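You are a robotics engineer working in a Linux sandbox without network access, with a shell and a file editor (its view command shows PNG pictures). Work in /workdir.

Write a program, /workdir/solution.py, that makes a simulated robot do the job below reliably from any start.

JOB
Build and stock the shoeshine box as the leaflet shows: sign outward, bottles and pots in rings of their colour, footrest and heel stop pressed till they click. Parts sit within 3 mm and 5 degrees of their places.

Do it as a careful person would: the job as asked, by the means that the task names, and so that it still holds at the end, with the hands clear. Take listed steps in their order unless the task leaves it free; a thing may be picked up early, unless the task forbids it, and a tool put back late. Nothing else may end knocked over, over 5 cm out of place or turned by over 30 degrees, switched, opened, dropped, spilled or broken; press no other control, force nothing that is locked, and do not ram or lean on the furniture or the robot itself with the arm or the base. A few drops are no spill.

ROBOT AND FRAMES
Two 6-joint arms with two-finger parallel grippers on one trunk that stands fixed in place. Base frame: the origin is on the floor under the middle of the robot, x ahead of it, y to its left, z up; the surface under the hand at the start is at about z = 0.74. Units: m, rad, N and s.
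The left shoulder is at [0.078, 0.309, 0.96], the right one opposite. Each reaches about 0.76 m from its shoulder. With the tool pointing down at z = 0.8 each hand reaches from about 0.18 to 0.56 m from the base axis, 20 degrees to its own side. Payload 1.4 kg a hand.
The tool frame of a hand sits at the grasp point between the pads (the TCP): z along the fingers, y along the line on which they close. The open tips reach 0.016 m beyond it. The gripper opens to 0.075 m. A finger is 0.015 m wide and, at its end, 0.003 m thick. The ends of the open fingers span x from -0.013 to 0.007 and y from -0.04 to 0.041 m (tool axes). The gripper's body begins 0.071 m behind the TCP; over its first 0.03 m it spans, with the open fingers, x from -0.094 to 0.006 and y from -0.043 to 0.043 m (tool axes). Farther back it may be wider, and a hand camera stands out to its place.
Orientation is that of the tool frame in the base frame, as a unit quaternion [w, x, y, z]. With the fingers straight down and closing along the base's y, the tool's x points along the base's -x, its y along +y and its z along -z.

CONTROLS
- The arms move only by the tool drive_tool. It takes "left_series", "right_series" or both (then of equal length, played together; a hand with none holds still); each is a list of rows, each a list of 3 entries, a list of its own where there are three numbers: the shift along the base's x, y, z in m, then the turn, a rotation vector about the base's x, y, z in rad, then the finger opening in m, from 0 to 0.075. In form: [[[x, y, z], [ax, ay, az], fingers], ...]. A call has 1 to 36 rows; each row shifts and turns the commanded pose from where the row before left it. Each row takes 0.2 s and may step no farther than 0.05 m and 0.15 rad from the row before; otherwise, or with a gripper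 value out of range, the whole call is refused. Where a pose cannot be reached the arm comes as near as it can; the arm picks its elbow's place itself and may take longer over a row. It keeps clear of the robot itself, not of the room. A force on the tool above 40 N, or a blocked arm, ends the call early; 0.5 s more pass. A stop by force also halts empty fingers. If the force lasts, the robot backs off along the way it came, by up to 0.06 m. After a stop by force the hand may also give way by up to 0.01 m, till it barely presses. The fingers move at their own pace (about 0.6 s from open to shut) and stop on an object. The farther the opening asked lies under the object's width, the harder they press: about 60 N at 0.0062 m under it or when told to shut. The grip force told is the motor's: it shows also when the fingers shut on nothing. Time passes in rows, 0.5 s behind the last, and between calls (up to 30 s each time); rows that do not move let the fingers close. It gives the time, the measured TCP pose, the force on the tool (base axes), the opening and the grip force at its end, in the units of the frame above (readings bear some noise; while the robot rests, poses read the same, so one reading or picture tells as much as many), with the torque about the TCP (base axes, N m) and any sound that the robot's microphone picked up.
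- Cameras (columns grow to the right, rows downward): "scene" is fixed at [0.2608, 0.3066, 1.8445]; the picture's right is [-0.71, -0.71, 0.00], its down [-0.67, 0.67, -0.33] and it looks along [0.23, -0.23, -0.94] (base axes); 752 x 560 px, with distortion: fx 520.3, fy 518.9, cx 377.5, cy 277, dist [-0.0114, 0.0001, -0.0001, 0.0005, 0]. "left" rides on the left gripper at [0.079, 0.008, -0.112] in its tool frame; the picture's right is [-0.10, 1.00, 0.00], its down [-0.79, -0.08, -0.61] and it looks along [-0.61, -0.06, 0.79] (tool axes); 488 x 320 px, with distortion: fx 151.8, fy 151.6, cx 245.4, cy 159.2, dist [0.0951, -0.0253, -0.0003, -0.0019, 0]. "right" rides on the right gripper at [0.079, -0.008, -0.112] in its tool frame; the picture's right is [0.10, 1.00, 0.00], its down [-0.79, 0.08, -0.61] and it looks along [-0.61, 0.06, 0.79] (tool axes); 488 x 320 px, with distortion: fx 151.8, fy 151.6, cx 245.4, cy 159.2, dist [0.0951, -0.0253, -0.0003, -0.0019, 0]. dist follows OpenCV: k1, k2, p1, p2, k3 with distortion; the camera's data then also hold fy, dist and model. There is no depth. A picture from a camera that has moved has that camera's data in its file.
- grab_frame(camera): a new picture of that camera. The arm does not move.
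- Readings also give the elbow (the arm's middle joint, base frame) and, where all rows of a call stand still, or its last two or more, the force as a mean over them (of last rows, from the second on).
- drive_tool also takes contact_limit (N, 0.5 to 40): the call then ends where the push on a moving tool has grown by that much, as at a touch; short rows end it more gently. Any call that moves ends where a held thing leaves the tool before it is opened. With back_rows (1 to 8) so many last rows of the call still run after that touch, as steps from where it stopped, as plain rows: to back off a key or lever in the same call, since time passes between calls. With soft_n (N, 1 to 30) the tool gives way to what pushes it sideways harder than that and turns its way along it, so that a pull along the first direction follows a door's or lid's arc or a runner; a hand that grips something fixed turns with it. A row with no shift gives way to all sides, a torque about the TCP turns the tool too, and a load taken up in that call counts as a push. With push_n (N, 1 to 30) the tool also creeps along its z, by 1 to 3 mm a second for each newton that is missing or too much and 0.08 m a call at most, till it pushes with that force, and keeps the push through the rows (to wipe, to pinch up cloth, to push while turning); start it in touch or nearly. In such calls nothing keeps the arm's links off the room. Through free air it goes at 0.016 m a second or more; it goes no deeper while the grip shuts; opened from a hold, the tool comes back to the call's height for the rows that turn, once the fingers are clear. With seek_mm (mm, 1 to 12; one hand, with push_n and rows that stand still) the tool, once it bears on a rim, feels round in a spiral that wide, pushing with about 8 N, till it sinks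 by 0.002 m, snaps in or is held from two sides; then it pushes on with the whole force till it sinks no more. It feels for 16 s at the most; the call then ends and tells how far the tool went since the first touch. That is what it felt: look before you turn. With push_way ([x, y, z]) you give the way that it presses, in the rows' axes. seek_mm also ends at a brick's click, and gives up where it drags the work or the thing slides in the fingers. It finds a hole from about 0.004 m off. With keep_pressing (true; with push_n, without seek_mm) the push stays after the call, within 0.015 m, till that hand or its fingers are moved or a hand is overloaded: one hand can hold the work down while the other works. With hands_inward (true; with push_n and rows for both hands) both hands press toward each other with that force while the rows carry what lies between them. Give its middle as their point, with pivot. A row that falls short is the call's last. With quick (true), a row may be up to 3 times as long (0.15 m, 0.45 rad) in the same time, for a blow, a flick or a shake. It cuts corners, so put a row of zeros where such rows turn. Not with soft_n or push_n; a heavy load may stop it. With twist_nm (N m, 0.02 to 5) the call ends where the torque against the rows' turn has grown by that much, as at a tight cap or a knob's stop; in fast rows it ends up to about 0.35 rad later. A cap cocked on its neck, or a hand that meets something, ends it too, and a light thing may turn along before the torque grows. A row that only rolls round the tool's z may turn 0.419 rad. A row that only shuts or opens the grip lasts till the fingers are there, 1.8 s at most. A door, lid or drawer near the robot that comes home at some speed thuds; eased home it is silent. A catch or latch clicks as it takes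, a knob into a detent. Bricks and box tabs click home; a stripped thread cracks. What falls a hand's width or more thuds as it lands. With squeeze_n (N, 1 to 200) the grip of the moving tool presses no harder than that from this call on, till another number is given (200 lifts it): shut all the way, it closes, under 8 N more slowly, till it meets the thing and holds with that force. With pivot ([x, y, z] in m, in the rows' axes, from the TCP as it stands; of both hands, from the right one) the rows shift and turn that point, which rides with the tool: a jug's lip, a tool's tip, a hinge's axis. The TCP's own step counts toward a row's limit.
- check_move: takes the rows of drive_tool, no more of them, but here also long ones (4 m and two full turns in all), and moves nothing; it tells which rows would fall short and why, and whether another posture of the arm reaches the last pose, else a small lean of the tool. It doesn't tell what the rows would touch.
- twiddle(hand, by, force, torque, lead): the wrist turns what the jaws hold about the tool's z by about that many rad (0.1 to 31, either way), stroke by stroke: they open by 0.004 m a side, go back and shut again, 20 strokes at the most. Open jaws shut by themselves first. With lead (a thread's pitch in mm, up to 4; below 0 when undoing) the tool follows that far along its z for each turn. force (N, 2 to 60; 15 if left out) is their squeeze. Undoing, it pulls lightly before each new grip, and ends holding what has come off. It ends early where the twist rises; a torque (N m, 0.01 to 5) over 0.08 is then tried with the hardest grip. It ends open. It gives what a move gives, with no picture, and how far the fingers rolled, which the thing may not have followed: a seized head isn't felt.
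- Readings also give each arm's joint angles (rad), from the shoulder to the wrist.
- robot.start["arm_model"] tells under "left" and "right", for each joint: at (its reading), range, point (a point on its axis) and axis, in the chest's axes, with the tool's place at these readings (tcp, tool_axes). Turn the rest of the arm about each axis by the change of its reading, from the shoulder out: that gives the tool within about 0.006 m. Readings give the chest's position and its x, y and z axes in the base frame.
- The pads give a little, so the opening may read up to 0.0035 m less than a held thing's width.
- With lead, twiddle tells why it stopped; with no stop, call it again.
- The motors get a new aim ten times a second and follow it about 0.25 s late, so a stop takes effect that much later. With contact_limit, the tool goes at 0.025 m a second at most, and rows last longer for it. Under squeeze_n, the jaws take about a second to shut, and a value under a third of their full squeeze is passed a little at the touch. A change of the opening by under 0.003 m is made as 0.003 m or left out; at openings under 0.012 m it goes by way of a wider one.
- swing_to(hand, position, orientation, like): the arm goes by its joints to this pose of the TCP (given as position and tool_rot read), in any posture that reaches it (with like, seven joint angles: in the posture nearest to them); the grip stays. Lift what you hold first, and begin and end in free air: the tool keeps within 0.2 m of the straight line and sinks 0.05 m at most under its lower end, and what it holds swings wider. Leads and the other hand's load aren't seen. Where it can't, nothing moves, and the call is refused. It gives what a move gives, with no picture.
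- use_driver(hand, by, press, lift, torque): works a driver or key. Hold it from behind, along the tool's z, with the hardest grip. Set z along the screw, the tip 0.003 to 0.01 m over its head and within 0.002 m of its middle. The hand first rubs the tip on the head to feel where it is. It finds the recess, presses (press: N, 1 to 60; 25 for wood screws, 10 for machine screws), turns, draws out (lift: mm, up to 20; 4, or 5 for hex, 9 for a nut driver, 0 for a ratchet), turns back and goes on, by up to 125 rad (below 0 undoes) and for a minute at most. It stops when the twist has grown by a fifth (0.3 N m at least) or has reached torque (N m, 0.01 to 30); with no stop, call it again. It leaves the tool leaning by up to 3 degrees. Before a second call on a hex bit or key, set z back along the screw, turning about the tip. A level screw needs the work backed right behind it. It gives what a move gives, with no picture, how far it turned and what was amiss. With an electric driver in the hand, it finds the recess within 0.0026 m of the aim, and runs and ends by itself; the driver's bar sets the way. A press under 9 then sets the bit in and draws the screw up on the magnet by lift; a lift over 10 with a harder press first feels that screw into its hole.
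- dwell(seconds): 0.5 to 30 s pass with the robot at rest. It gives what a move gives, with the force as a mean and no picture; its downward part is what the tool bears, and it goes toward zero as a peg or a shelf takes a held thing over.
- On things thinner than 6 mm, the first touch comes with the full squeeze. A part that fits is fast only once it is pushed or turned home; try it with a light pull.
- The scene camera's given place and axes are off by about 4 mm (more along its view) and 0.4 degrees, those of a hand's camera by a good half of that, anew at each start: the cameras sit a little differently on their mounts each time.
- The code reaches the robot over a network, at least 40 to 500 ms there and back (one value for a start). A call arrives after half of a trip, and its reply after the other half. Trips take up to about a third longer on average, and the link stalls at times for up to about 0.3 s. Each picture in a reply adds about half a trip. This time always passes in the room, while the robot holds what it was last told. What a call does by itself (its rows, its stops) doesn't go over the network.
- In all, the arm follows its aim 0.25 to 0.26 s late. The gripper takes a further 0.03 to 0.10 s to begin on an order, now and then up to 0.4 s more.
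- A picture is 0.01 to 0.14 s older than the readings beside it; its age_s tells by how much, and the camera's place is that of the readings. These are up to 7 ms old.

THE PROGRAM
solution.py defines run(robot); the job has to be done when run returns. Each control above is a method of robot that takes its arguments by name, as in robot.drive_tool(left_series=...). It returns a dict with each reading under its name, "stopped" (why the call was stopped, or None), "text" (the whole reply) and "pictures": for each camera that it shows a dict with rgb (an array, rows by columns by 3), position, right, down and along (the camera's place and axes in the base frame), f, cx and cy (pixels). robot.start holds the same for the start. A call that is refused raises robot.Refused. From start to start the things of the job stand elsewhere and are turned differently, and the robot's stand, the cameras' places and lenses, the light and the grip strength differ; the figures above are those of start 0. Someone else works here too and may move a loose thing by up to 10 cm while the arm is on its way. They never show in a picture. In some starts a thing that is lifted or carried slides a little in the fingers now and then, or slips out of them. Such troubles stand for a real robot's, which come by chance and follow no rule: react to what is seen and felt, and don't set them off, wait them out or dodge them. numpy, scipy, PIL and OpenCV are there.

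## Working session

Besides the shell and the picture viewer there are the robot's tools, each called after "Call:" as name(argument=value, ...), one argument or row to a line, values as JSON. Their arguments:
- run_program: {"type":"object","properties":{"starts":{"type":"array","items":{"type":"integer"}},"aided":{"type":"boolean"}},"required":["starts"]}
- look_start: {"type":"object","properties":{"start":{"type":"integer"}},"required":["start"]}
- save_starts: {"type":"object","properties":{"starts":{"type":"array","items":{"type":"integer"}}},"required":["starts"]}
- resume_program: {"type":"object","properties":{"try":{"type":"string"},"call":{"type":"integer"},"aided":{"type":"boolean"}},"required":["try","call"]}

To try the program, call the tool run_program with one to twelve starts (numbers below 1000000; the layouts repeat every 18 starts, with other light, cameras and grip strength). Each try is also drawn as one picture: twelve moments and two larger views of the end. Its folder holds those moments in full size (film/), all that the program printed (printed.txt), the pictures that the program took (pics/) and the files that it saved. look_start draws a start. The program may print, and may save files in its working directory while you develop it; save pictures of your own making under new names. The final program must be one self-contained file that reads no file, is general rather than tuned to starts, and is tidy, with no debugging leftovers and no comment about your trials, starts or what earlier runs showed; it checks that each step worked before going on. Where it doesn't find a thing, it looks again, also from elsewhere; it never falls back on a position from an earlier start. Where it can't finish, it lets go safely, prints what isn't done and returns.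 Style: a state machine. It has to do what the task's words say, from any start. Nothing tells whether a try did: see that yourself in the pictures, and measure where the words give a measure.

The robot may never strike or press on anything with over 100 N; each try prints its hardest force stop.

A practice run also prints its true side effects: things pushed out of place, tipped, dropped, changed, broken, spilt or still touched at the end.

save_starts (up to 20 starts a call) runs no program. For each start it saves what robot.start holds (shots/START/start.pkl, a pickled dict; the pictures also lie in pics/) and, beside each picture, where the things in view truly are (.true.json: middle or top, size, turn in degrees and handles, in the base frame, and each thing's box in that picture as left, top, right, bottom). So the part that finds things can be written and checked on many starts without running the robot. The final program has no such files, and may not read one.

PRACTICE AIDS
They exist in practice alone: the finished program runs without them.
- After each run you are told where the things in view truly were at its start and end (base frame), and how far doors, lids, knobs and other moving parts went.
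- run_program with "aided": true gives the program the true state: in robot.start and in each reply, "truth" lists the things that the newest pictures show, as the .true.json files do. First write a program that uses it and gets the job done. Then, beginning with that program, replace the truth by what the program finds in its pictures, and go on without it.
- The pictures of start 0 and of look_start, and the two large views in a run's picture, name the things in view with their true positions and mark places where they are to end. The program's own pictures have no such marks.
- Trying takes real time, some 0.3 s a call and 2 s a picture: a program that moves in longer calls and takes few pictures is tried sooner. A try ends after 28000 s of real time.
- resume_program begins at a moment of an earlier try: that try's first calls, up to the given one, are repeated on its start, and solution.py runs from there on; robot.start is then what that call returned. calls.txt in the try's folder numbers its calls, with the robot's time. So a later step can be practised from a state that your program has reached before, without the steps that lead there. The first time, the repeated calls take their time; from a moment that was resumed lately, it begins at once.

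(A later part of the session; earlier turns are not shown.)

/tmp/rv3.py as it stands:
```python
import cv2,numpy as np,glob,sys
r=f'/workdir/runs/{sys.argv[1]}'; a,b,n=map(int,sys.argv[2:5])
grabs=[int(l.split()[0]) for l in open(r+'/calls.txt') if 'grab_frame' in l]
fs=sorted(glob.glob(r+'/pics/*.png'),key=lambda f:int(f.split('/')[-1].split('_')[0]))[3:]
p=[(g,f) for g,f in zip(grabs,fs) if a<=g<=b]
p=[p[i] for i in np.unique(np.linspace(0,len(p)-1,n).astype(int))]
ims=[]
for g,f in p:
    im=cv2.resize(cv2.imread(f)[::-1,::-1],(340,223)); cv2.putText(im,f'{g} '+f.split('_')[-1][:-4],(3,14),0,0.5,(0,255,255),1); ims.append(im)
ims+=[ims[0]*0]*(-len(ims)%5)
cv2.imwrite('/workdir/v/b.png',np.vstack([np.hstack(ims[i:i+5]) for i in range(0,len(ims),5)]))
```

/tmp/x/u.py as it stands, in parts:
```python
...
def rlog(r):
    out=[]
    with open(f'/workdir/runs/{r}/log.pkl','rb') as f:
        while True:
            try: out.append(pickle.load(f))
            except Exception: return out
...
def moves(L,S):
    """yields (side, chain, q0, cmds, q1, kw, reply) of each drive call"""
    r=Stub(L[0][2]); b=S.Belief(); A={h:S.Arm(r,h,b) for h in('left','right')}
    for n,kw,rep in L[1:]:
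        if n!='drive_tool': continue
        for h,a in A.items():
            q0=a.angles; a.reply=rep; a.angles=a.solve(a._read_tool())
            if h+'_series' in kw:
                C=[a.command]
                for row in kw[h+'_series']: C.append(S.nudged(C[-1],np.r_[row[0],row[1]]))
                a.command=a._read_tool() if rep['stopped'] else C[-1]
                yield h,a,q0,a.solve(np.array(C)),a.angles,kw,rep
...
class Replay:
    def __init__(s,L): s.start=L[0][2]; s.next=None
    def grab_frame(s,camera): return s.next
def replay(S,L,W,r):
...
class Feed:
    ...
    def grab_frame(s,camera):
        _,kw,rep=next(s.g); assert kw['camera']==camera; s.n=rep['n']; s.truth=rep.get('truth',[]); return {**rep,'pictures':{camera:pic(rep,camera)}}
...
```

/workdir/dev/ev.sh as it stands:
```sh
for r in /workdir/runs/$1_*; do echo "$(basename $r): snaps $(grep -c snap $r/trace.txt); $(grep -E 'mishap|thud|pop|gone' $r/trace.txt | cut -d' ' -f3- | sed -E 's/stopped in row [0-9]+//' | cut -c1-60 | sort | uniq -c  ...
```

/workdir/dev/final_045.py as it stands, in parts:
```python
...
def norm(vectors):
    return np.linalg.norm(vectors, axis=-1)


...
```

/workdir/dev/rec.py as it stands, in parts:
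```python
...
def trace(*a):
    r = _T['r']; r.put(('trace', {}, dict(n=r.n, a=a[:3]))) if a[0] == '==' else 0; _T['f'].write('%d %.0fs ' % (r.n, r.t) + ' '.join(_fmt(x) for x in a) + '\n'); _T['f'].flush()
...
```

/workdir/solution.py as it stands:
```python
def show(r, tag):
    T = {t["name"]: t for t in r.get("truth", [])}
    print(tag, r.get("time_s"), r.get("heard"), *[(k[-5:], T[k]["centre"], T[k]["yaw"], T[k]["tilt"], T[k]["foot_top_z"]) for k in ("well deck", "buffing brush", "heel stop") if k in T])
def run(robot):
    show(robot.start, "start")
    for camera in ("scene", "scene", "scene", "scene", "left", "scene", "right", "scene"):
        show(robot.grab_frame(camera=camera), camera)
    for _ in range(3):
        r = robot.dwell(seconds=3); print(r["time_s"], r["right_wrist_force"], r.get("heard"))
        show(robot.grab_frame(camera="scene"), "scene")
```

Call:
resume_program(
  try="047_start155",
  call=772,
  aided=true,
)

```text
start 155: the program ran to its end; ended at 1427 s after 14 calls; force stops 0; side effects: sb stop is still touched; picture: runs/054_start155/film.png
truly, at the start (base frame, m): box frame middle [0.521, 0.035, 0.811], turned -99.0 degrees; sign panel middle [0.505, 0.335, 0.765], turned -90.0 degrees; long panel middle [0.585, 0.335, 0.765], turned -90.0 degrees; end panel middle [0.545, 0.41, 0.765], turned -90.0 degrees; end panel middle [0.545, 0.26, 0.765], turned -90.0 degrees; brown dye bottle middle [0.28, -0.183, 0.787], turned -94.0 degrees; black dye bottle middle [0.291, -0.266, 0.787], turned 93.0 degrees; white dye bottle middle [0.627, -0.28, 0.787], turned 169.0 degrees; round dauber middle [0.362, 0.056, 0.788], turned 115.0 degrees; round dauber middle [0.376, -0.246, 0.788], turned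 -154.0 degrees; black cream pot middle [0.609, -0.157, 0.777], turned -124.0 degrees; red cream pot middle [0.737, -0.292, 0.777], turned 98.0 degrees; brown cream pot middle [0.35, -0.128, 0.777], turned 17.0 degrees; well deck middle [0.355, 0.335, 0.76], turned -90.0 degrees; buffing brush middle [0.312, -0.436, 0.755], turned -59.0 degrees; pillar middle [0.436, -0.198, 0.775], turned 60.0 degrees
truly, at the end (base frame, m): box frame middle [0.52, 0.036, 0.811], turned -99.0 degrees; sign panel middle [0.451, 0.047, 0.773], turned -99.0 degrees; brown dye bottle middle [0.487, 0.124, 0.799], turned -47.0 degrees; black dye bottle middle [0.48, 0.079, 0.799], turned 117.0 degrees; white dye bottle middle [0.472, 0.033, 0.799], turned -106.0 degrees; round dauber middle [0.465, -0.008, 0.8], turned 122.0 degrees; round dauber middle [0.459, -0.046, 0.8], turned -177.0 degrees; black cream pot middle [0.573, 0.091, 0.789], turned -54.0 degrees; red cream pot middle [0.564, 0.029, 0.789], turned 61.0 degrees; brown cream pot middle [0.554, -0.032, 0.789], turned 15.0 degrees; well deck middle [0.52, 0.036, 0.798], turned -99.0 degrees; buffing brush middle [0.521, 0.039, 0.812], turned 81.0 degrees; pillar middle [0.533, 0.12, 0.837], turned 88.0 degrees; pillar middle [0.506, -0.048, 0.837], turned 36.0 degrees; footrest middle [0.52, 0.034, 0.881], turned -99.0 degrees; heel stop middle [0.526, 0.075, 0.894], turned -101.0 degrees
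start 1413.8 None (' deck', [0.519, 0.036, 0.798], -99.0, 0, [0.794, 0.802]) ('brush', [0.519, 0.036, 0.812], 81.0, 0, [0.797, 0.827]) (' stop', [0.526, 0.075, 0.894], -101.0, 1, [0.882, 0.906])
scene None None (' deck', [0.519, 0.036, 0.798], -99.0, 0, [0.794, 0.802]) ('brush', [0.519, 0.036, 0.812], 81.0, 0, [0.797, 0.827]) (' stop', [0.526, 0.075, 0.894], -101.0, 1, [0.882, 0.906])
scene None None (' deck', [0.519, 0.036, 0.798], -99.0, 0, [0.794, 0.802]) ('brush', [0.519, 0.036, 0.812], 81.0, 0, [0.797, 0.827]) (' stop', [0.526, 0.075, 0.894], -101.0, 1, [0.882, 0.906])
scene None None (' deck', [0.52, 0.036, 0.798], -99.0, 0, [0.794, 0.802]) ('brush', [0.521, 0.039, 0.812], 81.0, 0, [0.797, 0.827]) (' stop', [0.526, 0.075, 0.894], -101.0, 1, [0.882, 0.906])
scene None None (' deck', [0.52, 0.036, 0.798], -99.0, 0, [0.794, 0.802]) ('brush', [0.521, 0.039, 0.812], 81.0, 0, [0.797, 0.827]) (' stop', [0.526, 0.075, 0.894], -101.0, 1, [0.882, 0.906])
left None None (' deck', [0.52, 0.036, 0.798], -99.0, 0, [0.794, 0.802]) ('brush', [0.521, 0.039, 0.812], 81.0, 0, [0.797, 0.827]) (' stop', [0.526, 0.075, 0.894], -101.0, 1, [0.882, 0.906])
scene None None (' deck', [0.52, 0.036, 0.798], -99.0, 0, [0.794, 0.802]) ('brush', [0.521, 0.039, 0.812], 81.0, 0, [0.797, 0.827]) (' stop', [0.526, 0.075, 0.894], -101.0, 1, [0.882, 0.906])
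right None None (' deck', [0.52, 0.036, 0.798], -99.0, 0, [0.794, 0.802]) ('brush', [0.521, 0.039, 0.812], 81.0, 0, [0.797, 0.827]) (' stop', [0.526, 0.075, 0.894], -101.0, 1, [0.882, 0.906])
scene None None (' deck', [0.52, 0.036, 0.798], -99.0, 0, [0.794, 0.802]) ('brush', [0.521, 0.039, 0.812], 81.0, 0, [0.797, 0.827]) (' stop', [0.526, 0.075, 0.894], -101.0, 1, [0.882, 0.906])
1418.9 [-3.3, -0.8, -0.5] None
scene None None (' deck', [0.52, 0.036, 0.798], -99.0, 0, [0.794, 0.802]) ('brush', [0.521, 0.039, 0.812], 81.0, 0, [0.797, 0.827]) (' stop', [0.526, 0.075, 0.894], -101.0, 1, [0.882, 0.906])
1422.7 [-2.9, -0.6, -1.4] None
scene None None (' deck', [0.52, 0.036, 0.798], -99.0, 0, [0.794, 0.802]) ('brush', [0.521, 0.039, 0.812], 81.0, 0, [0.797, 0.827]) (' stop', [0.526, 0.075, 0.894], -101.0, 1, [0.882, 0.906])
1426.5 [-2.3, 0.1, -1.0] None
scene None None (' deck', [0.52, 0.036, 0.798], -99.0, 0, [0.794, 0.802]) ('brush', [0.521, 0.039, 0.812], 81.0, 0, [0.797, 0.827]) (' stop', [0.526, 0.075, 0.894], -101.0, 1, [0.882, 0.907])
```

```bash
cd /workdir; cp dev/final_045.py solution.py; cd dev; cat > bq3.py <<'E'
from u import *; import glob,os
for p in sorted(glob.glob('/workdir/runs/0[234]*/log.pkl')):
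    run=p.split('/')[-2]
    if 'CHECK brush' not in open(os.path.dirname(p)+'/trace.txt').read(): continue
    L=rlog(run); state=''; on=False; seq=[]; t=0
    for n,kw,e in L:
        if n=='trace': state=' '.join(map(str,e['a'][1:])); on|='RELEASE brush' in state
        if n=='drive_tool': t=e['time_s']
        if n=='grab_frame' and on:
            T={x['name']:x for x in e.get('truth',[])}
            if 'well deck' in T and 'buffing brush' in T:
                d,b=T['well deck'],T['buffing brush']; a=np.radians(d['yaw']); v=np.subtract(b['centre'],d['centre'])[:2]*1e3
                if np.hypot(*v)>10: seq=[]; on=False; continue
                seq.append((t,state,np.array([v@(np.cos(a),np.sin(a)),v@(-np.sin(a),np.cos(a))]),(b['yaw']-d['yaw']+90)%180-90,d['yaw']))
    if not seq: continue
    J=['%s +%.0fs %s'%(b[1],b[0]-seq[0][0],np.round(b[2]-a[2],1)) for a,b in zip(seq,seq[1:]) if np.linalg.norm(b[2]-a[2])>1.6]
    print(run,int(run.split('start')[1])%18,seq[0][4],np.round(seq[0][2],1),seq[0][3],'->',np.round(seq[-1][2],1),seq[-1][3],'%.0fs'%(seq[-1][0]-seq[0][0]),J)
E
python bq3.py | cut -c1-190
```

```text
020_start9 9 103.0 [-0.7  1.2] 1.0 -> [-2.9  0.7] -1.0 480s ['LOWER pillar 1 +39s [3.1 0.3]', 'LOWER heel stop +241s [-5.1  0.2]']
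021_start0 0 -91.0 [ 2. -1.] -1.0 -> [-1. -2.] -1.0 383s ['CARRY brush +29s [-1.  2.]', 'LOWER brush +35s [-2. -2.]']
021_start1 1 -89.0 [ 1. -1.] 0.0 -> [-0. -1.] 0.0 342s []
021_start13 13 89.0 [-0.  1.] 0.0 -> [-0.  1.] 0.0 306s []
021_start15 15 96.0 [-1.9  1.2] 0.0 -> [ 1.  -0.1] 0.0 388s ['CARRY brush +27s [ 2.9 -1.3]', 'LOWER brush +30s [ 2.  -0.2]', 'LOWER brush +32s [-3.5 -4.7]', 'LOWER brush +35s [1.2 1.9]', 'LO
021_start2 2 -92.0 [ 0. -1.] -1.0 -> [ 0. -1.] -1.0 291s []
021_start3 3 -89.0 [-0. -1.] 1.0 -> [ 2. -0.] 1.0 348s ['ENTER pillar 2 +32s [2. 1.]']
021_start4 4 -96.0 [ 0.1 -1. ] 0.0 -> [1.  0.1] 1.0 375s []
021_start6 6 -89.0 [ 1. -1.] -1.0 -> [ 1. -0.] -1.0 306s []
025_start10 10 -85.0 [ 0.9 -1.1] 0.0 -> [ 1.8 -2.2] 0.0 300s []
025_start11 11 -99.0 [ 0.2 -1. ] 0.0 -> [ 2.1 -0.7] 0.0 314s ['RELEASE heel stop +281s [2.  0.3]']
025_start12 12 -88.0 [0. 0.] 0.0 -> [0.1 2. ] 1.0 290s ['ENTER footrest +172s [ 2.  -0.1]', 'LOWER footrest +177s [-2.9  2.1]']
025_start14 14 -100.0 [1.  0.2] 0.0 -> [1.  0.2] 0.0 365s []
025_start16 16 99.0 [-1.   0.2] 2.0 -> [-1.   0.2] 2.0 113s []
025_start22 4 -96.0 [0. 0.] 0.0 -> [ 0.1 -1. ] 0.0 256s []
025_start7 7 -88.0 [-0. -1.] 0.0 -> [-0.1 -1. ] -1.0 395s []
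025_start8 8 -172.0 [1.1 0.9] 0.0 -> [ 1.  -0.1] 0.0 329s []
025_start9 9 103.0 [0.4 1.9] 0.0 -> [-0.7  1.2] -1.0 290s []
031_start16 16 99.0 [-1.   0.2] 1.0 -> [-1.   0.2] 1.0 394s []
031_start17 17 -94.0 [0. 0.] 0.0 -> [1.  0.1] 0.0 297s []
032_start36 0 -93.0 [1.  0.1] 0.0 -> [1.  0.1] 0.0 315s []
032_start37 1 -88.0 [ 1. -1.] -1.0 -> [ 1. -1.] -1.0 333s []
032_start39 3 -83.0 [-0.1 -1. ] -1.0 -> [ 1.9 -1.2] -1.0 374s ['BACK_OUT footrest +188s [ 2.  -0.2]']
032_start40 4 -95.0 [-1.  -0.1] -1.0 -> [-1.  -0.1] -1.0 336s []
032_start41 5 -84.0 [0. 0.] -1.0 -> [0. 0.] -1.0 275s []
032_start49 13 89.0 [ 1. -1.] 0.0 -> [ 1. -1.] 0.0 282s []
032_start51 15 96.0 [-1.   0.1] -1.0 -> [-0.1 -1. ] -1.0 312s []
032_start52 16 98.0 [-1.   0.1] 2.0 -> [-1.   0.1] 2.0 374s []
032_start53 17 -94.0 [1.  0.1] 0.0 -> [2.  0.1] 0.0 352s []
033_start37 1 -89.0 [ 2. -1.] 1.0 -> [ 1. -0.] 0.0 372s ['CARRY brush +30s [-2. -1.]']
033_start38 2 -92.0 [0. 0.] 0.0 -> [ 1.1 -2. ] 0.0 260s ['APPROACH pillar 1 +15s [ 1.1 -2. ]']
033_start39 3 -88.0 [-1.  0.] -1.0 -> [-1.  1.] -1.0 342s []
033_start42 6 -89.0 [1. 2.] -1.0 -> [1. 2.] -1.0 315s []
033_start5 5 -84.0 [0. 0.] 0.0 -> [0. 0.] 0.0 239s []
033_start61 7 -88.0 [-0.1 -2. ] 0.0 -> [ 2.  -1.1] 0.0 418s ['LOWER pillar 1 +45s [2.  0.9]']
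033_start62 8 -172.0 [1.3 1.8] 0.0 -> [1.1 0.9] 0.0 337s []
033_start63 9 82.0 [-1.1  0.9] 0.0 -> [-1.1  0.9] 0.0 295s []
033_start64 10 -85.0 [ 2.  -0.2] -1.0 -> [ 2.  -0.2] -1.0 250s []
033_start65 11 -99.0 [-0.2  1. ] 0.0 -> [3.  0.5] 0.0 450s ['RELEASE footrest +315s [ 3.1 -0.5]']
033_start68 14 -100.0 [ 1.2 -0.8] 1.0 -> [ 1.2 -0.8] 1.0 367s []
034_start67 13 89.0 [-2. -0.] 2.0 -> [-2. -0.] 2.0 311s []
034_start69 15 95.0 [-1.   0.1] 1.0 -> [-0.9  1.1] 1.0 556s []
034_start70 16 99.0 [-0.8  1.1] 0.0 -> [-0.8  1.1] 0.0 370s []
034_start71 17 -95.0 [ 1.2 -1.9] 0.0 -> [ 2.1 -0.8] 0.0 288s []
034_start72 0 -91.0 [ 1. -1.] -1.0 -> [ 1. -1.] -1.0 313s []
034_start73 1 -88.0 [ 1. -1.] 0.0 -> [ 1. -1.] 1.0 393s []
034_start74 2 -92.0 [ 1. -1.] -1.0 -> [ 1. -1.] -1.0 349s []
034_start75 3 -88.0 [ 2.  -0.1] 0.0 -> [ 1. -1.] 0.0 323s []
034_start76 4 -95.0 [-0.1  1. ] 0.0 -> [0. 0.] 0.0 347s []
034_start77 5 -84.0 [-1.1 -0.9] 0.0 -> [-1.   0.1] 0.0 290s []
034_start78 6 -89.0 [ 1. -1.] 0.0 -> [ 1. -1.] 0.0 402s []
034_start84 12 -89.0 [0. 0.] 1.0 -> [-0. -1.] 1.0 259s []
043_start103 13 90.0 [-1. -1.] -1.0 -> [0. 0.] -1.0 372s []
043_start112 4 -95.0 [0.9 1.1] 0.0 -> [0.9 1.1] 0.0 558s []
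043_start113 5 -84.0 [-0.1 -1. ] -1.0 -> [-0.1 -1. ] -1.0 285s []
043_start114 6 -89.0 [0. 0.] -2.0 -> [0. 0.] -2.0 352s []
043_start115 7 -88.0 [-1.  0.] -1.0 -> [0. 0.] -1.0 422s []
043_start116 8 -171.0 [-0.2 -1. ] 0.0 -> [0. 0.] 0.0 331s []
043_start117 9 83.0 [-0.9 -1.1] 0.0 -> [-0.9 -1.1] 1.0 358s []
043_start119 11 -99.0 [0. 0.] 0.0 -> [3.  0.5] 0.0 295s ['RELEASE footrest +164s [2.  0.3]']
```

```bash
cd /workdir; cat > dev/probe3.py <<'E'
import numpy as np
def run(robot):
    seen = {}
    for camera in ("scene", "left", "right"):
        for t in robot.grab_frame(camera=camera).get("truth", []):
            seen[t["name"], tuple(t["centre"])] = t
    f = next(t for t in seen.values() if t["name"] == "box frame"); a = np.radians(f["yaw"])
    for (name, centre), t in seen.items():
        if name in ("footrest", "heel stop") or "panel" in name:
            v = np.subtract(centre, f["centre"])[:2] * 1e3
            print(name, "x %.1f y %.1f" % (v @ (np.cos(a), np.sin(a)), v @ (-np.sin(a), np.cos(a))), t["foot_top_z"], "turn", (t["yaw"] - f["yaw"] + 180) % 360 - 180, "tilt", t["tilt"])
E
cp dev/probe3.py solution.py; for d in runs/046_start14[789] runs/046_start150 runs/047_*; do echo $d $(tail -1 $d/calls.txt); done
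```

```text
runs/046_start147 756 1579.7 s drive_tool
runs/046_start148 749 1436.7 s drive_tool
runs/046_start149 723 1502.8 s drive_tool
runs/046_start150 703 1430.2 s drive_tool
runs/047_start151 716 1354.7 s drive_tool
runs/047_start152 754 1339.3 s drive_tool
runs/047_start153 776 1363.5 s drive_tool
runs/047_start154 691 1468.7 s drive_tool
runs/047_start155 786 1463.2 s drive_tool
runs/047_start156 687 1262.8 s drive_tool
```

Call:
resume_program(
  try="046_start147",
  call=756,
  aided=true,
)

```text
start 147: the program ran to its end; ended at 1581 s after 3 calls; force stops 0; side effects: none; picture: runs/055_start147/film.png
truly, at the start (base frame, m): box frame middle [0.441, 0.057, 0.811], turned -88.0 degrees; sign panel middle [0.505, 0.385, 0.765], turned -90.0 degrees; long panel middle [0.585, 0.385, 0.765], turned -90.0 degrees; end panel middle [0.545, 0.46, 0.765], turned -90.0 degrees; end panel middle [0.545, 0.31, 0.765], turned -90.0 degrees; brown dye bottle middle [0.271, -0.213, 0.787], turned 166.0 degrees; black dye bottle middle [0.264, -0.316, 0.787], turned -80.0 degrees; white dye bottle middle [0.484, -0.263, 0.787], turned 19.0 degrees; round dauber middle [0.529, -0.124, 0.788], turned -137.0 degrees; round dauber middle [0.309, -0.141, 0.788], turned 25.0 degrees; black cream pot middle [0.332, -0.3, 0.777], turned -93.0 degrees; red cream pot middle [0.646, -0.197, 0.777], turned 150.0 degrees; brown cream pot middle [0.619, -0.039, 0.777], turned 103.0 degrees; well deck middle [0.355, 0.385, 0.76], turned -90.0 degrees; buffing brush middle [0.393, -0.234, 0.755], turned 83.0 degrees; pillar middle [0.785, -0.135, 0.775], turned 57.0 degrees
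truly, at the end (base frame, m): box frame middle [0.441, 0.057, 0.811], turned -89.0 degrees; sign panel middle [0.371, 0.056, 0.773], turned -89.0 degrees; end panel middle [0.443, -0.06, 0.773], turned -179.0 degrees; end panel middle [0.438, 0.175, 0.773], turned -179.0 degrees; brown dye bottle middle [0.394, 0.139, 0.799], turned -114.0 degrees; black dye bottle middle [0.395, 0.092, 0.799], turned -22.0 degrees; white dye bottle middle [0.395, 0.046, 0.799], turned 82.0 degrees; round dauber middle [0.396, -0.036, 0.8], turned -143.0 degrees; round dauber middle [0.395, 0.003, 0.8], turned 46.0 degrees; black cream pot middle [0.483, 0.12, 0.789], turned -80.0 degrees; red cream pot middle [0.485, 0.058, 0.789], turned 176.0 degrees; brown cream pot middle [0.486, -0.004, 0.789], turned 60.0 degrees; well deck middle [0.44, 0.057, 0.798], turned -89.0 degrees; buffing brush middle [0.441, 0.057, 0.812], turned 92.0 degrees; pillar middle [0.444, -0.028, 0.837], turned 71.0 degrees; pillar middle [0.439, 0.142, 0.837], turned -133.0 degrees
sign panel x -0.2 y -70.0 [0.752, 0.794] turn 0.0 tilt 0
long panel x -0.8 y 70.0 [0.752, 0.794] turn -180.0 tilt 0
end panel x 117.0 y -0.0 [0.752, 0.794] turn -90.0 tilt 0
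end panel x -118.0 y -0.9 [0.752, 0.794] turn -90.0 tilt 0
```

Call:
resume_program(
  try="046_start148",
  call=749,
  aided=true,
)

```text
start 148: the program ran to its end; ended at 1438 s after 3 calls; force stops 0; side effects: none; picture: runs/056_start148/film.png
truly, at the start (base frame, m): box frame middle [0.495, 0.078, 0.811], turned -95.0 degrees; sign panel middle [0.505, 0.385, 0.765], turned -90.0 degrees; long panel middle [0.585, 0.385, 0.765], turned -90.0 degrees; end panel middle [0.545, 0.46, 0.765], turned -90.0 degrees; end panel middle [0.545, 0.31, 0.765], turned -90.0 degrees; brown dye bottle middle [0.338, -0.212, 0.787], turned 97.0 degrees; black dye bottle middle [0.322, -0.267, 0.787], turned -154.0 degrees; white dye bottle middle [0.281, -0.167, 0.787], turned 153.0 degrees; round dauber middle [0.584, -0.357, 0.788], turned -3.0 degrees; round dauber middle [0.387, -0.228, 0.788], turned -110.0 degrees; black cream pot middle [0.602, -0.201, 0.777], turned -130.0 degrees; red cream pot middle [0.503, -0.124, 0.777], turned 114.0 degrees; brown cream pot middle [0.53, -0.4, 0.777], turned 173.0 degrees; well deck middle [0.355, 0.385, 0.76], turned -90.0 degrees; buffing brush middle [0.418, -0.345, 0.755], turned -6.0 degrees; pillar middle [0.635, 0.244, 0.775], turned -20.0 degrees
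truly, at the end (base frame, m): box frame middle [0.496, 0.079, 0.811], turned -96.0 degrees; sign panel middle [0.426, 0.087, 0.773], turned -96.0 degrees; end panel middle [0.483, -0.038, 0.773], turned 174.0 degrees; end panel middle [0.509, 0.196, 0.773], turned 174.0 degrees; brown dye bottle middle [0.458, 0.165, 0.799], turned 140.0 degrees; black dye bottle middle [0.454, 0.12, 0.799], turned -109.0 degrees; white dye bottle middle [0.448, 0.074, 0.799], turned 126.0 degrees; round dauber middle [0.439, -0.007, 0.8], turned -8.0 degrees; round dauber middle [0.443, 0.03, 0.8], turned -48.0 degrees; black cream pot middle [0.545, 0.134, 0.789], turned -107.0 degrees; red cream pot middle [0.54, 0.073, 0.789], turned 141.0 degrees; brown cream pot middle [0.531, 0.013, 0.789], turned -164.0 degrees; well deck middle [0.496, 0.079, 0.798], turned -96.0 degrees; buffing brush middle [0.496, 0.078, 0.812], turned 83.0 degrees; pillar middle [0.506, 0.163, 0.837], turned -82.0 degrees; pillar middle [0.487, -0.006, 0.837], turned 82.0 degrees
sign panel x -0.6 y -70.5 [0.752, 0.794] turn 0.0 tilt 0
long panel x -0.4 y 70.3 [0.752, 0.794] turn 179.0 tilt 0
end panel x 117.7 y -0.7 [0.752, 0.794] turn -90.0 tilt 0
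end panel x -117.7 y 0.7 [0.752, 0.794] turn -90.0 tilt 0
```

Call:
resume_program(
  try="046_start149",
  call=723,
  aided=true,
)

```text
start 149: the program ran to its end; ended at 1504 s after 3 calls; force stops 0; side effects: none; picture: runs/057_start149/film.png
truly, at the start (base frame, m): box frame middle [0.486, 0.185, 0.811], turned -84.0 degrees; sign panel middle [0.555, 0.485, 0.765], turned -90.0 degrees; long panel middle [0.635, 0.485, 0.765], turned -90.0 degrees; end panel middle [0.595, 0.56, 0.765], turned -90.0 degrees; end panel middle [0.595, 0.41, 0.765], turned -90.0 degrees; brown dye bottle middle [0.488, -0.174, 0.787], turned -83.0 degrees; black dye bottle middle [0.629, 0.023, 0.787], turned 47.0 degrees; white dye bottle middle [0.577, 0.007, 0.787], turned 90.0 degrees; round dauber middle [0.379, -0.026, 0.788], turned 107.0 degrees; round dauber middle [0.505, 0.006, 0.788], turned -64.0 degrees; black cream pot middle [0.652, -0.249, 0.777], turned 15.0 degrees; red cream pot middle [0.425, -0.172, 0.777], turned 134.0 degrees; brown cream pot middle [0.419, -0.244, 0.777], turned 156.0 degrees; well deck middle [0.405, 0.485, 0.76], turned -90.0 degrees; buffing brush middle [0.524, -0.109, 0.755], turned -8.0 degrees; pillar middle [0.316, -0.006, 0.775], turned -107.0 degrees
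truly, at the end (base frame, m): box frame middle [0.486, 0.185, 0.811], turned -84.0 degrees; sign panel middle [0.416, 0.179, 0.773], turned -84.0 degrees; end panel middle [0.497, 0.068, 0.773], turned -174.0 degrees; end panel middle [0.474, 0.302, 0.773], turned 6.0 degrees; brown dye bottle middle [0.432, 0.262, 0.799], turned -61.0 degrees; black dye bottle middle [0.437, 0.216, 0.799], turned 63.0 degrees; white dye bottle middle [0.442, 0.172, 0.799], turned 110.0 degrees; round dauber middle [0.445, 0.127, 0.8], turned 109.0 degrees; round dauber middle [0.448, 0.089, 0.8], turned -87.0 degrees; black cream pot middle [0.523, 0.251, 0.789], turned 66.0 degrees; red cream pot middle [0.529, 0.19, 0.789], turned -176.0 degrees; brown cream pot middle [0.535, 0.129, 0.789], turned 125.0 degrees; well deck middle [0.485, 0.186, 0.798], turned -84.0 degrees; buffing brush middle [0.485, 0.186, 0.812], turned -85.0 degrees; pillar middle [0.477, 0.271, 0.837], turned -33.0 degrees; pillar middle [0.494, 0.101, 0.837], turned 134.0 degrees
sign panel x -1.3 y -70.2 [0.752, 0.794] turn 0.0 tilt 0
long panel x 0.3 y 69.4 [0.752, 0.794] turn -180.0 tilt 0
end panel x 117.5 y -1.3 [0.752, 0.794] turn -90.0 tilt 0
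end panel x -117.6 y 0.3 [0.752, 0.794] turn 90.0 tilt 0
```

Call:
resume_program(
  try="046_start150",
  call=703,
  aided=true,
)

```text
start 150: the program ran to its end; ended at 1431 s after 3 calls; force stops 0; side effects: none; picture: runs/058_start150/film.png
truly, at the start (base frame, m): box frame middle [0.447, 0.137, 0.811], turned -89.0 degrees; sign panel middle [0.505, 0.435, 0.765], turned -90.0 degrees; long panel middle [0.585, 0.435, 0.765], turned -90.0 degrees; end panel middle [0.545, 0.51, 0.765], turned -90.0 degrees; end panel middle [0.545, 0.36, 0.765], turned -90.0 degrees; brown dye bottle middle [0.317, -0.144, 0.787], turned -80.0 degrees; black dye bottle middle [0.451, -0.329, 0.787], turned -51.0 degrees; white dye bottle middle [0.45, -0.188, 0.787], turned -10.0 degrees; round dauber middle [0.53, -0.065, 0.788], turned 33.0 degrees; round dauber middle [0.636, -0.176, 0.788], turned 82.0 degrees; black cream pot middle [0.55, -0.319, 0.777], turned 178.0 degrees; red cream pot middle [0.585, 0.094, 0.777], turned -11.0 degrees; brown cream pot middle [0.633, -0.029, 0.777], turned -7.0 degrees; well deck middle [0.355, 0.435, 0.76], turned -90.0 degrees; buffing brush middle [0.334, -0.281, 0.755], turned -164.0 degrees; pillar middle [0.286, -0.051, 0.775], turned -20.0 degrees
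truly, at the end (base frame, m): box frame middle [0.447, 0.137, 0.811], turned -90.0 degrees; sign panel middle [0.377, 0.138, 0.773], turned -90.0 degrees; end panel middle [0.448, 0.02, 0.773], turned -180.0 degrees; end panel middle [0.446, 0.255, 0.773], turned 0.0 degrees; brown dye bottle middle [0.399, 0.219, 0.799], turned -31.0 degrees; black dye bottle middle [0.4, 0.173, 0.799], turned 8.0 degrees; white dye bottle middle [0.401, 0.126, 0.799], turned 4.0 degrees; round dauber middle [0.4, 0.083, 0.8], turned 78.0 degrees; round dauber middle [0.401, 0.043, 0.8], turned 142.0 degrees; black cream pot middle [0.489, 0.199, 0.789], turned -139.0 degrees; red cream pot middle [0.49, 0.138, 0.789], turned 5.0 degrees; brown cream pot middle [0.49, 0.076, 0.789], turned -82.0 degrees; well deck middle [0.447, 0.137, 0.798], turned -90.0 degrees; buffing brush middle [0.447, 0.136, 0.812], turned -88.0 degrees; pillar middle [0.446, 0.222, 0.837], turned -4.0 degrees; pillar middle [0.447, 0.052, 0.837], turned -72.0 degrees
sign panel x -1.0 y -70.0 [0.752, 0.794] turn 0.0 tilt 0
long panel x -1.0 y 70.0 [0.752, 0.794] turn -180.0 tilt 0
end panel x 117.0 y 1.0 [0.752, 0.794] turn -90.0 tilt 0
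end panel x -118.0 y -1.0 [0.752, 0.794] turn 90.0 tilt 0
```

```bash
cd /workdir; cp dev/final_045.py solution.py
```

```text
(no output)
```

```bash
cd /workdir; cp dev/probe3.py solution.py; for d in runs/046_start14[789] runs/046_start150 runs/047_*; do echo $d $(tail -13 $d/calls.txt | sed -E 's/ [0-9.]+ s drive_tool/D/; s/ [0-9.]+ s grab_frame/g/' | tr '\n' ' '); done
```

```text
runs/046_start147 744D 745D 746D 747D 748g 749g 750D 751D 752g 753D 754D 755g 756D
runs/046_start148 737D 738D 739D 740g 741D 742g 743D 744g 745D 746D 747D 748g 749D
runs/046_start149 711D 712g 713D 714g 715D 716g 717D 718D 719D 720D 721g 722D 723D
runs/046_start150 691D 692D 693D 694D 695g 696D 697g 698D 699g 700D 701D 702g 703D
runs/047_start151 704D 705D 706D 707g 708g 709D 710g 711D 712D 713D 714g 715D 716D
runs/047_start152 742D 743D 744D 745D 746g 747g 748D 749D 750g 751D 752D 753g 754D
runs/047_start153 764D 765D 766D 767D 768D 769g 770D 771D 772g 773D 774D 775g 776D
runs/047_start154 679D 680D 681g 682g 683D 684D 685g 686D 687D 688D 689g 690D 691D
runs/047_start155 774D 775D 776D 777D 778g 779g 780D 781D 782g 783D 784D 785g 786D
runs/047_start156 675D 676D 677D 678D 679D 680g 681g 682D 683g 684D 685D 686g 687D
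```

Call:
resume_program(
  try="047_start151",
  call=708,
  aided=true,
)

```text
start 151: the program ran to its end; ended at 1325 s after 3 calls; force stops 0; side effects: none; picture: runs/059_start151/film.png
truly, at the start (base frame, m): box frame middle [0.435, 0.195, 0.811], turned -87.0 degrees; sign panel middle [0.505, 0.485, 0.765], turned -90.0 degrees; long panel middle [0.585, 0.485, 0.765], turned -90.0 degrees; end panel middle [0.545, 0.56, 0.765], turned -90.0 degrees; end panel middle [0.545, 0.41, 0.765], turned -90.0 degrees; brown dye bottle middle [0.327, -0.08, 0.787], turned 159.0 degrees; black dye bottle middle [0.589, -0.285, 0.787], turned 41.0 degrees; white dye bottle middle [0.606, -0.018, 0.787], turned 103.0 degrees; round dauber middle [0.419, -0.075, 0.788], turned 132.0 degrees; round dauber middle [0.345, -0.158, 0.788], turned -170.0 degrees; black cream pot middle [0.604, 0.086, 0.777], turned 6.0 degrees; red cream pot middle [0.36, -0.011, 0.777], turned 87.0 degrees; brown cream pot middle [0.249, -0.119, 0.777], turned 84.0 degrees; well deck middle [0.355, 0.485, 0.76], turned -90.0 degrees; buffing brush middle [0.441, -0.208, 0.755], turned 129.0 degrees; pillar middle [0.623, 0.211, 0.775], turned 132.0 degrees
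truly, at the end (base frame, m): box frame middle [0.435, 0.196, 0.811], turned -88.0 degrees; sign panel middle [0.365, 0.192, 0.773], turned -88.0 degrees; end panel middle [0.44, 0.078, 0.773], turned -178.0 degrees; end panel middle [0.43, 0.313, 0.773], turned 2.0 degrees; brown dye bottle middle [0.385, 0.275, 0.799], turned -130.0 degrees; black dye bottle middle [0.389, 0.23, 0.799], turned 105.0 degrees; white dye bottle middle [0.39, 0.184, 0.799], turned 127.0 degrees; round dauber middle [0.39, 0.142, 0.8], turned 148.0 degrees; round dauber middle [0.391, 0.102, 0.8], turned 176.0 degrees; black cream pot middle [0.476, 0.26, 0.789], turned 18.0 degrees; red cream pot middle [0.478, 0.197, 0.789], turned 161.0 degrees; brown cream pot middle [0.481, 0.135, 0.789], turned 146.0 degrees; well deck middle [0.435, 0.196, 0.798], turned -88.0 degrees; buffing brush middle [0.435, 0.197, 0.812], turned 92.0 degrees; pillar middle [0.432, 0.281, 0.837], turned -176.0 degrees; pillar middle [0.438, 0.11, 0.837], turned 178.0 degrees
sign panel x 1.6 y -70.1 [0.752, 0.794] turn 0.0 tilt 0
long panel x -0.6 y 70.1 [0.752, 0.794] turn -180.0 tilt 0
end panel x 118.1 y 0.9 [0.752, 0.794] turn -90.0 tilt 0
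end panel x -117.1 y -0.9 [0.752, 0.794] turn 90.0 tilt 0
```

Call:
resume_program(
  try="047_start152",
  call=747,
  aided=true,
)

```text
start 152: the program ran to its end; ended at 1315 s after 3 calls; force stops 0; side effects: none; picture: runs/060_start152/film.png
truly, at the start (base frame, m): box frame middle [0.44, 0.074, 0.811], turned -172.0 degrees; sign panel middle [0.455, 0.335, 0.765], turned -90.0 degrees; long panel middle [0.535, 0.335, 0.765], turned -90.0 degrees; end panel middle [0.495, 0.41, 0.765], turned -90.0 degrees; end panel middle [0.495, 0.26, 0.765], turned -90.0 degrees; brown dye bottle middle [0.432, -0.35, 0.787], turned 45.0 degrees; black dye bottle middle [0.291, -0.152, 0.787], turned -91.0 degrees; white dye bottle middle [0.33, -0.06, 0.787], turned 82.0 degrees; round dauber middle [0.301, -0.217, 0.788], turned 0.0 degrees; round dauber middle [0.593, -0.354, 0.788], turned 50.0 degrees; black cream pot middle [0.389, -0.198, 0.777], turned 129.0 degrees; red cream pot middle [0.627, -0.265, 0.777], turned -115.0 degrees; brown cream pot middle [0.38, -0.436, 0.777], turned 39.0 degrees; well deck middle [0.305, 0.335, 0.76], turned -90.0 degrees; buffing brush middle [0.289, -0.376, 0.755], turned 81.0 degrees; pillar middle [0.492, -0.215, 0.775], turned 179.0 degrees
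truly, at the end (base frame, m): box frame middle [0.442, 0.069, 0.811], turned -171.0 degrees; sign panel middle [0.43, 0.139, 0.773], turned -171.0 degrees; end panel middle [0.325, 0.05, 0.773], turned 99.0 degrees; brown dye bottle middle [0.515, 0.128, 0.799], turned 56.0 degrees; black dye bottle middle [0.469, 0.121, 0.799], turned -8.0 degrees; white dye bottle middle [0.423, 0.114, 0.799], turned 148.0 degrees; round dauber middle [0.38, 0.105, 0.8], turned -9.0 degrees; round dauber middle [0.342, 0.101, 0.8], turned 83.0 degrees; black cream pot middle [0.508, 0.035, 0.789], turned 176.0 degrees; red cream pot middle [0.449, 0.026, 0.789], turned -109.0 degrees; well deck middle [0.441, 0.069, 0.798], turned -171.0 degrees; buffing brush middle [0.44, 0.069, 0.812], turned -170.0 degrees; pillar middle [0.358, 0.056, 0.837], turned -143.0 degrees; pillar middle [0.525, 0.083, 0.837], turned 166.0 degrees; footrest middle [0.44, 0.069, 0.881], turned -170.0 degrees; heel stop middle [0.481, 0.076, 0.892], turned -171.0 degrees
sign panel x 0.9 y -71.0 [0.752, 0.794] turn 0.0 tilt 0
long panel x 0.8 y 68.7 [0.752, 0.794] turn 0.0 tilt 0
end panel x 118.5 y 0.5 [0.752, 0.794] turn -90.0 tilt 0
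end panel x -117.7 y -1.6 [0.752, 0.794] turn -90.0 tilt 0
footrest x 2.0 y -0.3 [0.872, 0.89] turn 1.0 tilt 0
heel stop x -39.6 y -0.8 [0.88, 0.904] turn 0.0 tilt 0
```

```bash
cd /workdir; cat > dev/probe4.py <<'E'
import numpy as np
def run(robot):
    seen = {}
    def grab(*cameras):
        for camera in cameras:
            for t in robot.grab_frame(camera=camera).get("truth", []):
                seen.setdefault((t["name"], tuple(np.round(t["centre"], 1))), t)
        return any(k[0] == "heel stop" for k in seen)
    done = grab("scene", "left", "right")
    f = next(t for t in seen.values() if t["name"] == "box frame"); a = np.radians(f["yaw"])
    hand = min(("left", "right"), key=lambda h: np.linalg.norm(np.subtract(robot.start[h + "_position"], f["centre"])))
    up, turn = [[0, 0, 0.02], [0, 0, 0], 0.06], lambda s: [[0, 0, 0.003], [0, 0, 0.1 * s], 0.06]
    for rows in [[up] * 3] + [[turn(1)] * 2] * 7 + [[turn(-1)] * 14] + [[turn(-1)] * 2] * 7:
        if done: break
        robot.drive_tool(**{hand + "_series": rows}); done = grab(hand, "scene")
    for (name, _), t in seen.items():
        if name in ("footrest", "heel stop") or "panel" in name:
            v = np.subtract(t["centre"], f["centre"])[:2] * 1e3
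            print(name, "x %.1f y %.1f" % (v @ (np.cos(a), np.sin(a)), v @ (-np.sin(a), np.cos(a))), t["foot_top_z"][0], "turn", (t["yaw"] - f["yaw"] + 180) % 360 - 180, "tilt", t["tilt"])
E
cp dev/probe4.py solution.py
```

```text
(no output)
```

Call:
resume_program(
  try="047_start151",
  call=708,
  aided=true,
)

```text
start 151: the program ran to its end; ended at 1351 s after 51 calls; force stops 0; side effects: none; picture: runs/061_start151/film.png
truly, at the start (base frame, m): box frame middle [0.435, 0.195, 0.811], turned -87.0 degrees; sign panel middle [0.505, 0.485, 0.765], turned -90.0 degrees; long panel middle [0.585, 0.485, 0.765], turned -90.0 degrees; end panel middle [0.545, 0.56, 0.765], turned -90.0 degrees; end panel middle [0.545, 0.41, 0.765], turned -90.0 degrees; brown dye bottle middle [0.327, -0.08, 0.787], turned 159.0 degrees; black dye bottle middle [0.589, -0.285, 0.787], turned 41.0 degrees; white dye bottle middle [0.606, -0.018, 0.787], turned 103.0 degrees; round dauber middle [0.419, -0.075, 0.788], turned 132.0 degrees; round dauber middle [0.345, -0.158, 0.788], turned -170.0 degrees; black cream pot middle [0.604, 0.086, 0.777], turned 6.0 degrees; red cream pot middle [0.36, -0.011, 0.777], turned 87.0 degrees; brown cream pot middle [0.249, -0.119, 0.777], turned 84.0 degrees; well deck middle [0.355, 0.485, 0.76], turned -90.0 degrees; buffing brush middle [0.441, -0.208, 0.755], turned 129.0 degrees; pillar middle [0.623, 0.211, 0.775], turned 132.0 degrees
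truly, at the end (base frame, m): box frame middle [0.435, 0.196, 0.811], turned -88.0 degrees; sign panel middle [0.365, 0.192, 0.773], turned -88.0 degrees; end panel middle [0.44, 0.078, 0.773], turned -178.0 degrees; end panel middle [0.43, 0.313, 0.773], turned 2.0 degrees; brown dye bottle middle [0.385, 0.275, 0.799], turned -130.0 degrees; black dye bottle middle [0.389, 0.23, 0.799], turned 105.0 degrees; white dye bottle middle [0.39, 0.184, 0.799], turned 127.0 degrees; round dauber middle [0.39, 0.142, 0.8], turned 148.0 degrees; round dauber middle [0.391, 0.102, 0.8], turned 176.0 degrees; black cream pot middle [0.476, 0.26, 0.789], turned 18.0 degrees; red cream pot middle [0.478, 0.197, 0.789], turned 161.0 degrees; brown cream pot middle [0.481, 0.135, 0.789], turned 146.0 degrees; well deck middle [0.435, 0.196, 0.798], turned -88.0 degrees; buffing brush middle [0.435, 0.197, 0.812], turned 92.0 degrees; pillar middle [0.432, 0.281, 0.837], turned -176.0 degrees; pillar middle [0.438, 0.11, 0.837], turned 178.0 degrees
sign panel x 1.6 y -70.1 0.752 turn 0.0 tilt 0
end panel x 118.1 y 0.9 0.752 turn -90.0 tilt 0
end panel x -117.1 y -0.9 0.752 turn 90.0 tilt 0
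```

```bash
cd /workdir; python - <<'E'
s=open('dev/probe4.py').read()
s=s.replace('''lambda s: [[0, 0, 0.003], [0, 0, 0.1 * s], 0.06]''','''lambda s: [[-0.003, 0.02 * s, 0.0], [0, 0, 0.09 * s], 0.06]''')
s=s.replace('''[[turn(1)] * 2] * 7 + [[turn(-1)] * 14] + [[turn(-1)] * 2] * 7''','''[[turn(1 if hand == "left" else -1)]] * 24''')
open('dev/probe4.py','w').write(s)
E
cp dev/probe4.py solution.py
```

```text
(no output)
```

Call:
resume_program(
  try="047_start151",
  call=708,
  aided=true,
)

```text
start 151: the program ran to its end; ended at 1361 s after 78 calls; force stops 0; side effects: none; picture: runs/062_start151/film.png
truly, at the start (base frame, m): box frame middle [0.435, 0.195, 0.811], turned -87.0 degrees; sign panel middle [0.505, 0.485, 0.765], turned -90.0 degrees; long panel middle [0.585, 0.485, 0.765], turned -90.0 degrees; end panel middle [0.545, 0.56, 0.765], turned -90.0 degrees; end panel middle [0.545, 0.41, 0.765], turned -90.0 degrees; brown dye bottle middle [0.327, -0.08, 0.787], turned 159.0 degrees; black dye bottle middle [0.589, -0.285, 0.787], turned 41.0 degrees; white dye bottle middle [0.606, -0.018, 0.787], turned 103.0 degrees; round dauber middle [0.419, -0.075, 0.788], turned 132.0 degrees; round dauber middle [0.345, -0.158, 0.788], turned -170.0 degrees; black cream pot middle [0.604, 0.086, 0.777], turned 6.0 degrees; red cream pot middle [0.36, -0.011, 0.777], turned 87.0 degrees; brown cream pot middle [0.249, -0.119, 0.777], turned 84.0 degrees; well deck middle [0.355, 0.485, 0.76], turned -90.0 degrees; buffing brush middle [0.441, -0.208, 0.755], turned 129.0 degrees; pillar middle [0.623, 0.211, 0.775], turned 132.0 degrees
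truly, at the end (base frame, m): box frame middle [0.435, 0.196, 0.811], turned -88.0 degrees; sign panel middle [0.365, 0.192, 0.773], turned -88.0 degrees; end panel middle [0.44, 0.078, 0.773], turned -178.0 degrees; end panel middle [0.43, 0.313, 0.773], turned 2.0 degrees; brown dye bottle middle [0.385, 0.275, 0.799], turned -130.0 degrees; black dye bottle middle [0.389, 0.23, 0.799], turned 105.0 degrees; white dye bottle middle [0.39, 0.184, 0.799], turned 127.0 degrees; round dauber middle [0.39, 0.142, 0.8], turned 148.0 degrees; round dauber middle [0.391, 0.102, 0.8], turned 176.0 degrees; black cream pot middle [0.476, 0.26, 0.789], turned 18.0 degrees; red cream pot middle [0.478, 0.197, 0.789], turned 161.0 degrees; brown cream pot middle [0.481, 0.135, 0.789], turned 146.0 degrees; well deck middle [0.435, 0.196, 0.798], turned -88.0 degrees; buffing brush middle [0.435, 0.197, 0.812], turned 92.0 degrees; pillar middle [0.432, 0.281, 0.837], turned -176.0 degrees; pillar middle [0.438, 0.11, 0.837], turned 178.0 degrees
sign panel x 1.6 y -70.1 0.752 turn 0.0 tilt 0
end panel x 118.1 y 0.9 0.752 turn -90.0 tilt 0
end panel x -117.1 y -0.9 0.752 turn 90.0 tilt 0
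```

```bash
cd /workdir; cp dev/final_045.py solution.py; python /tmp/rv3.py 062_start151 1 78 10; grep -n "^def \|^class \|    def " src/30_vision.py src/60_world.py | cut -c1-150; cat dev/hf.py | head -30
```

```text
src/30_vision.py:10:def sample(image, pixels, mode=cv2.INTER_LINEAR):
src/30_vision.py:15:class Outline:
src/30_vision.py:18:    def __init__(self, shape, eye, focal=np.inf):
src/30_vision.py:40:    def keep(self, chosen):
src/30_vision.py:46:class Fit:
src/30_vision.py:60:    def merit(self):
src/30_vision.py:64:    def sure(self):
src/30_vision.py:68:    def good(self):
src/30_vision.py:72:    def amiss(self):
src/30_vision.py:76:class View:
src/30_vision.py:79:    def __init__(self, picture, viewpoint, number, arm=None):
src/30_vision.py:93:    def pose(self):
src/30_vision.py:97:    def robot_bodies(self):
src/30_vision.py:100:    def _rays(self, pixels):
src/30_vision.py:105:    def on_level(self, pixels, z):
src/30_vision.py:110:    def project(self, points):
src/30_vision.py:121:    def contains(self, pixels, border=2):
src/30_vision.py:125:    def at(self, image, pixels):
src/30_vision.py:129:    def pixel_size(self, point):
src/30_vision.py:132:    def eye(self, place):
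src/30_vision.py:135:    def cover(self, bodies, grow=0):
src/30_vision.py:147:    def balance(self, bare_table, usual):
src/30_vision.py:169:    def _density(self, colour):
src/30_vision.py:179:    def like(self, colour):
src/30_vision.py:190:    def _like_at(self, colours, pixels):
src/30_vision.py:196:    def hiders(self, shape, place, bodies):
src/30_vision.py:209:    def shows(self, points, shape, place, others):
src/30_vision.py:217:    def _template(self, shape, place, others=None, most=130):
src/30_vision.py:242:    def match(self, shape, place, others):
src/30_vision.py:251:    def scan(self, shape, place, shifts, taken):
src/30_vision.py:261:    def _find_edges(self, outline, place, reach):
src/30_vision.py:285:    def _fit(self, shape, start, others, expected, covariance, reaches):
src/30_vision.py:314:    def examine(self, shape, expected, bodies, doubt, slack):
src/30_vision.py:338:        def worth(fit):
src/30_vision.py:346:def best_place(sights, shape, starts, shifts):
src/30_vision.py:354:def best_swing(sights, shape, place, slack):
src/30_vision.py:362:def climb(sights, shape, place, step, angle, axes=np.eye(3)):
src/60_world.py:15:def end_for_end(shape, place):
src/60_world.py:20:class Thing(Node):
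src/60_world.py:23:    def __init__(self, name, kind, ground):
src/60_world.py:33:    def lost(self):
src/60_world.py:37:    def middle(self):
src/60_world.py:41:    def top(self):
src/60_world.py:44:    def tipped(self, degrees):
src/60_world.py:50:    def nearest(self, place):
src/60_world.py:56:    def vain_finds(self, place):
src/60_world.py:62:    def slack(self):
src/60_world.py:69:class World:
src/60_world.py:72:    def __init__(self, robot):
src/60_world.py:90:    def known(self, *but):
src/60_world.py:93:    def family(self, thing):
src/60_world.py:97:    def bodies(self, *but):
src/60_world.py:100:    def catches(self):
src/60_world.py:107:    def look(self, arm=None):
src/60_world.py:125:    def _count_miss(self, view, thing):
src/60_world.py:135:    def wait(self, seconds):
src/60_world.py:140:    def confirm(self, arm, thing):
src/60_world.py:147:    def _lies_reversed(self, thing, view):
src/60_world.py:153:    def find_again(self, thing, least=SURE_FIND):
src/60_world.py:158:    def forget(self):
src/60_world.py:169:    def agreement(self):
src/60_world.py:174:    def turn_round(self, thing):
src/60_world.py:177:    def pin(self, thing, place, weights):
src/60_world.py:183:    def take(self, arm, thing, tool, lean):
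src/60_world.py:199:    def jolt(self, arm, degrees=2.5):
src/60_world.py:203:    def slide(self, arm, box, mouth):
src/60_world.py:214:    def leave(self, arm, parent):
src/60_world.py:219:    def write_off(self, thing):
src/60_world.py:222:    def lose(self, arm):
src/60_world.py:228:    def _add_view(self, picture, arm):
src/60_world.py:246:    def track(self, view, thing):
src/60_world.py:280:    def _votes(sights, colour, height):
src/60_world.py:290:    def over_table(self, points, border=0.0):
src/60_world.py:294:    def find_table(self):
src/60_world.py:306:    def _likely_spots(self, sights, shape, rest, count):
src/60_world.py:320:    def _candidates(self, kind, rest, sights):
src/60_world.py:345:    def _sights(self, thing, views):
src/60_world.py:349:    def _merit(self, thing, place, views):
src/60_world.py:363:    def search(self, thing, views, least=LIKELY_FIND):
src/60_world.py:392:    def find_leaflet(self):
src/60_world.py:405:    def evidence(self, thing, points, normal, colour):
src/60_world.py:420:    def _put_beside(self, name, other, offset):
src/60_world.py:426:    def _unpack_rack(self):
src/60_world.py:439:    def find_all(self):
# colour features of the held heel stop
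from u import *; import glob, sol as S
name=sys.argv[1]; C=cat(S)
for run in [r.split('/')[-1] for a in sys.argv[2:] for r in sorted(glob.glob(f'/workdir/runs/{a}*'))]:
    L=load(run); held=None; grey={}; F={'own':[],'W':[]}; rep=None
    for k,kw,e in L:
        if k=='op' and e['name']=='take': held=e['args'][1][1]; side=e['args'][0][1]
        if k=='op' and e['name'] in('leave','lose'): held=None
        if k=='grab_frame': rep=e; cam=kw['camera']
        if k=='belief' and cam!='scene' and (held==name or e['n']<30):
            v=S.View(pic(rep,cam),VP(e['cam']),0); px=S.grid(*[np.arange(4,s,6) for s in v.size]); sp=v.on_level(px,S.TABLE_Z)[:,:2]
            bare=((sp>(.24,-.46))&(sp<(.68,.6))).all(1)&~v.at(v.cover([(C[m].shape.solids,P) for m,P in e['things'].items()],3),px)
            grey[cam]=v.balance(px[bare],grey.get(cam))
            f=e['fits'].get(name)
            if held==name and f and f[1]>.4:
                inner=v._template(C[name].shape,f[0])[0]; p=v.project(inner)
                F['own' if cam==side else 'W'].append([np.median(S.sample(x,p)) for x in v.features]+[*np.median(S.sample(v.rgb,p)[:,0],0)])
    print(run[1:3]+run[9:],*[(k,) and f'{k} {np.median(x,0)}' for k,x in F.items() if x], 'min',np.min(F['own'],0)[0].round(2))
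```

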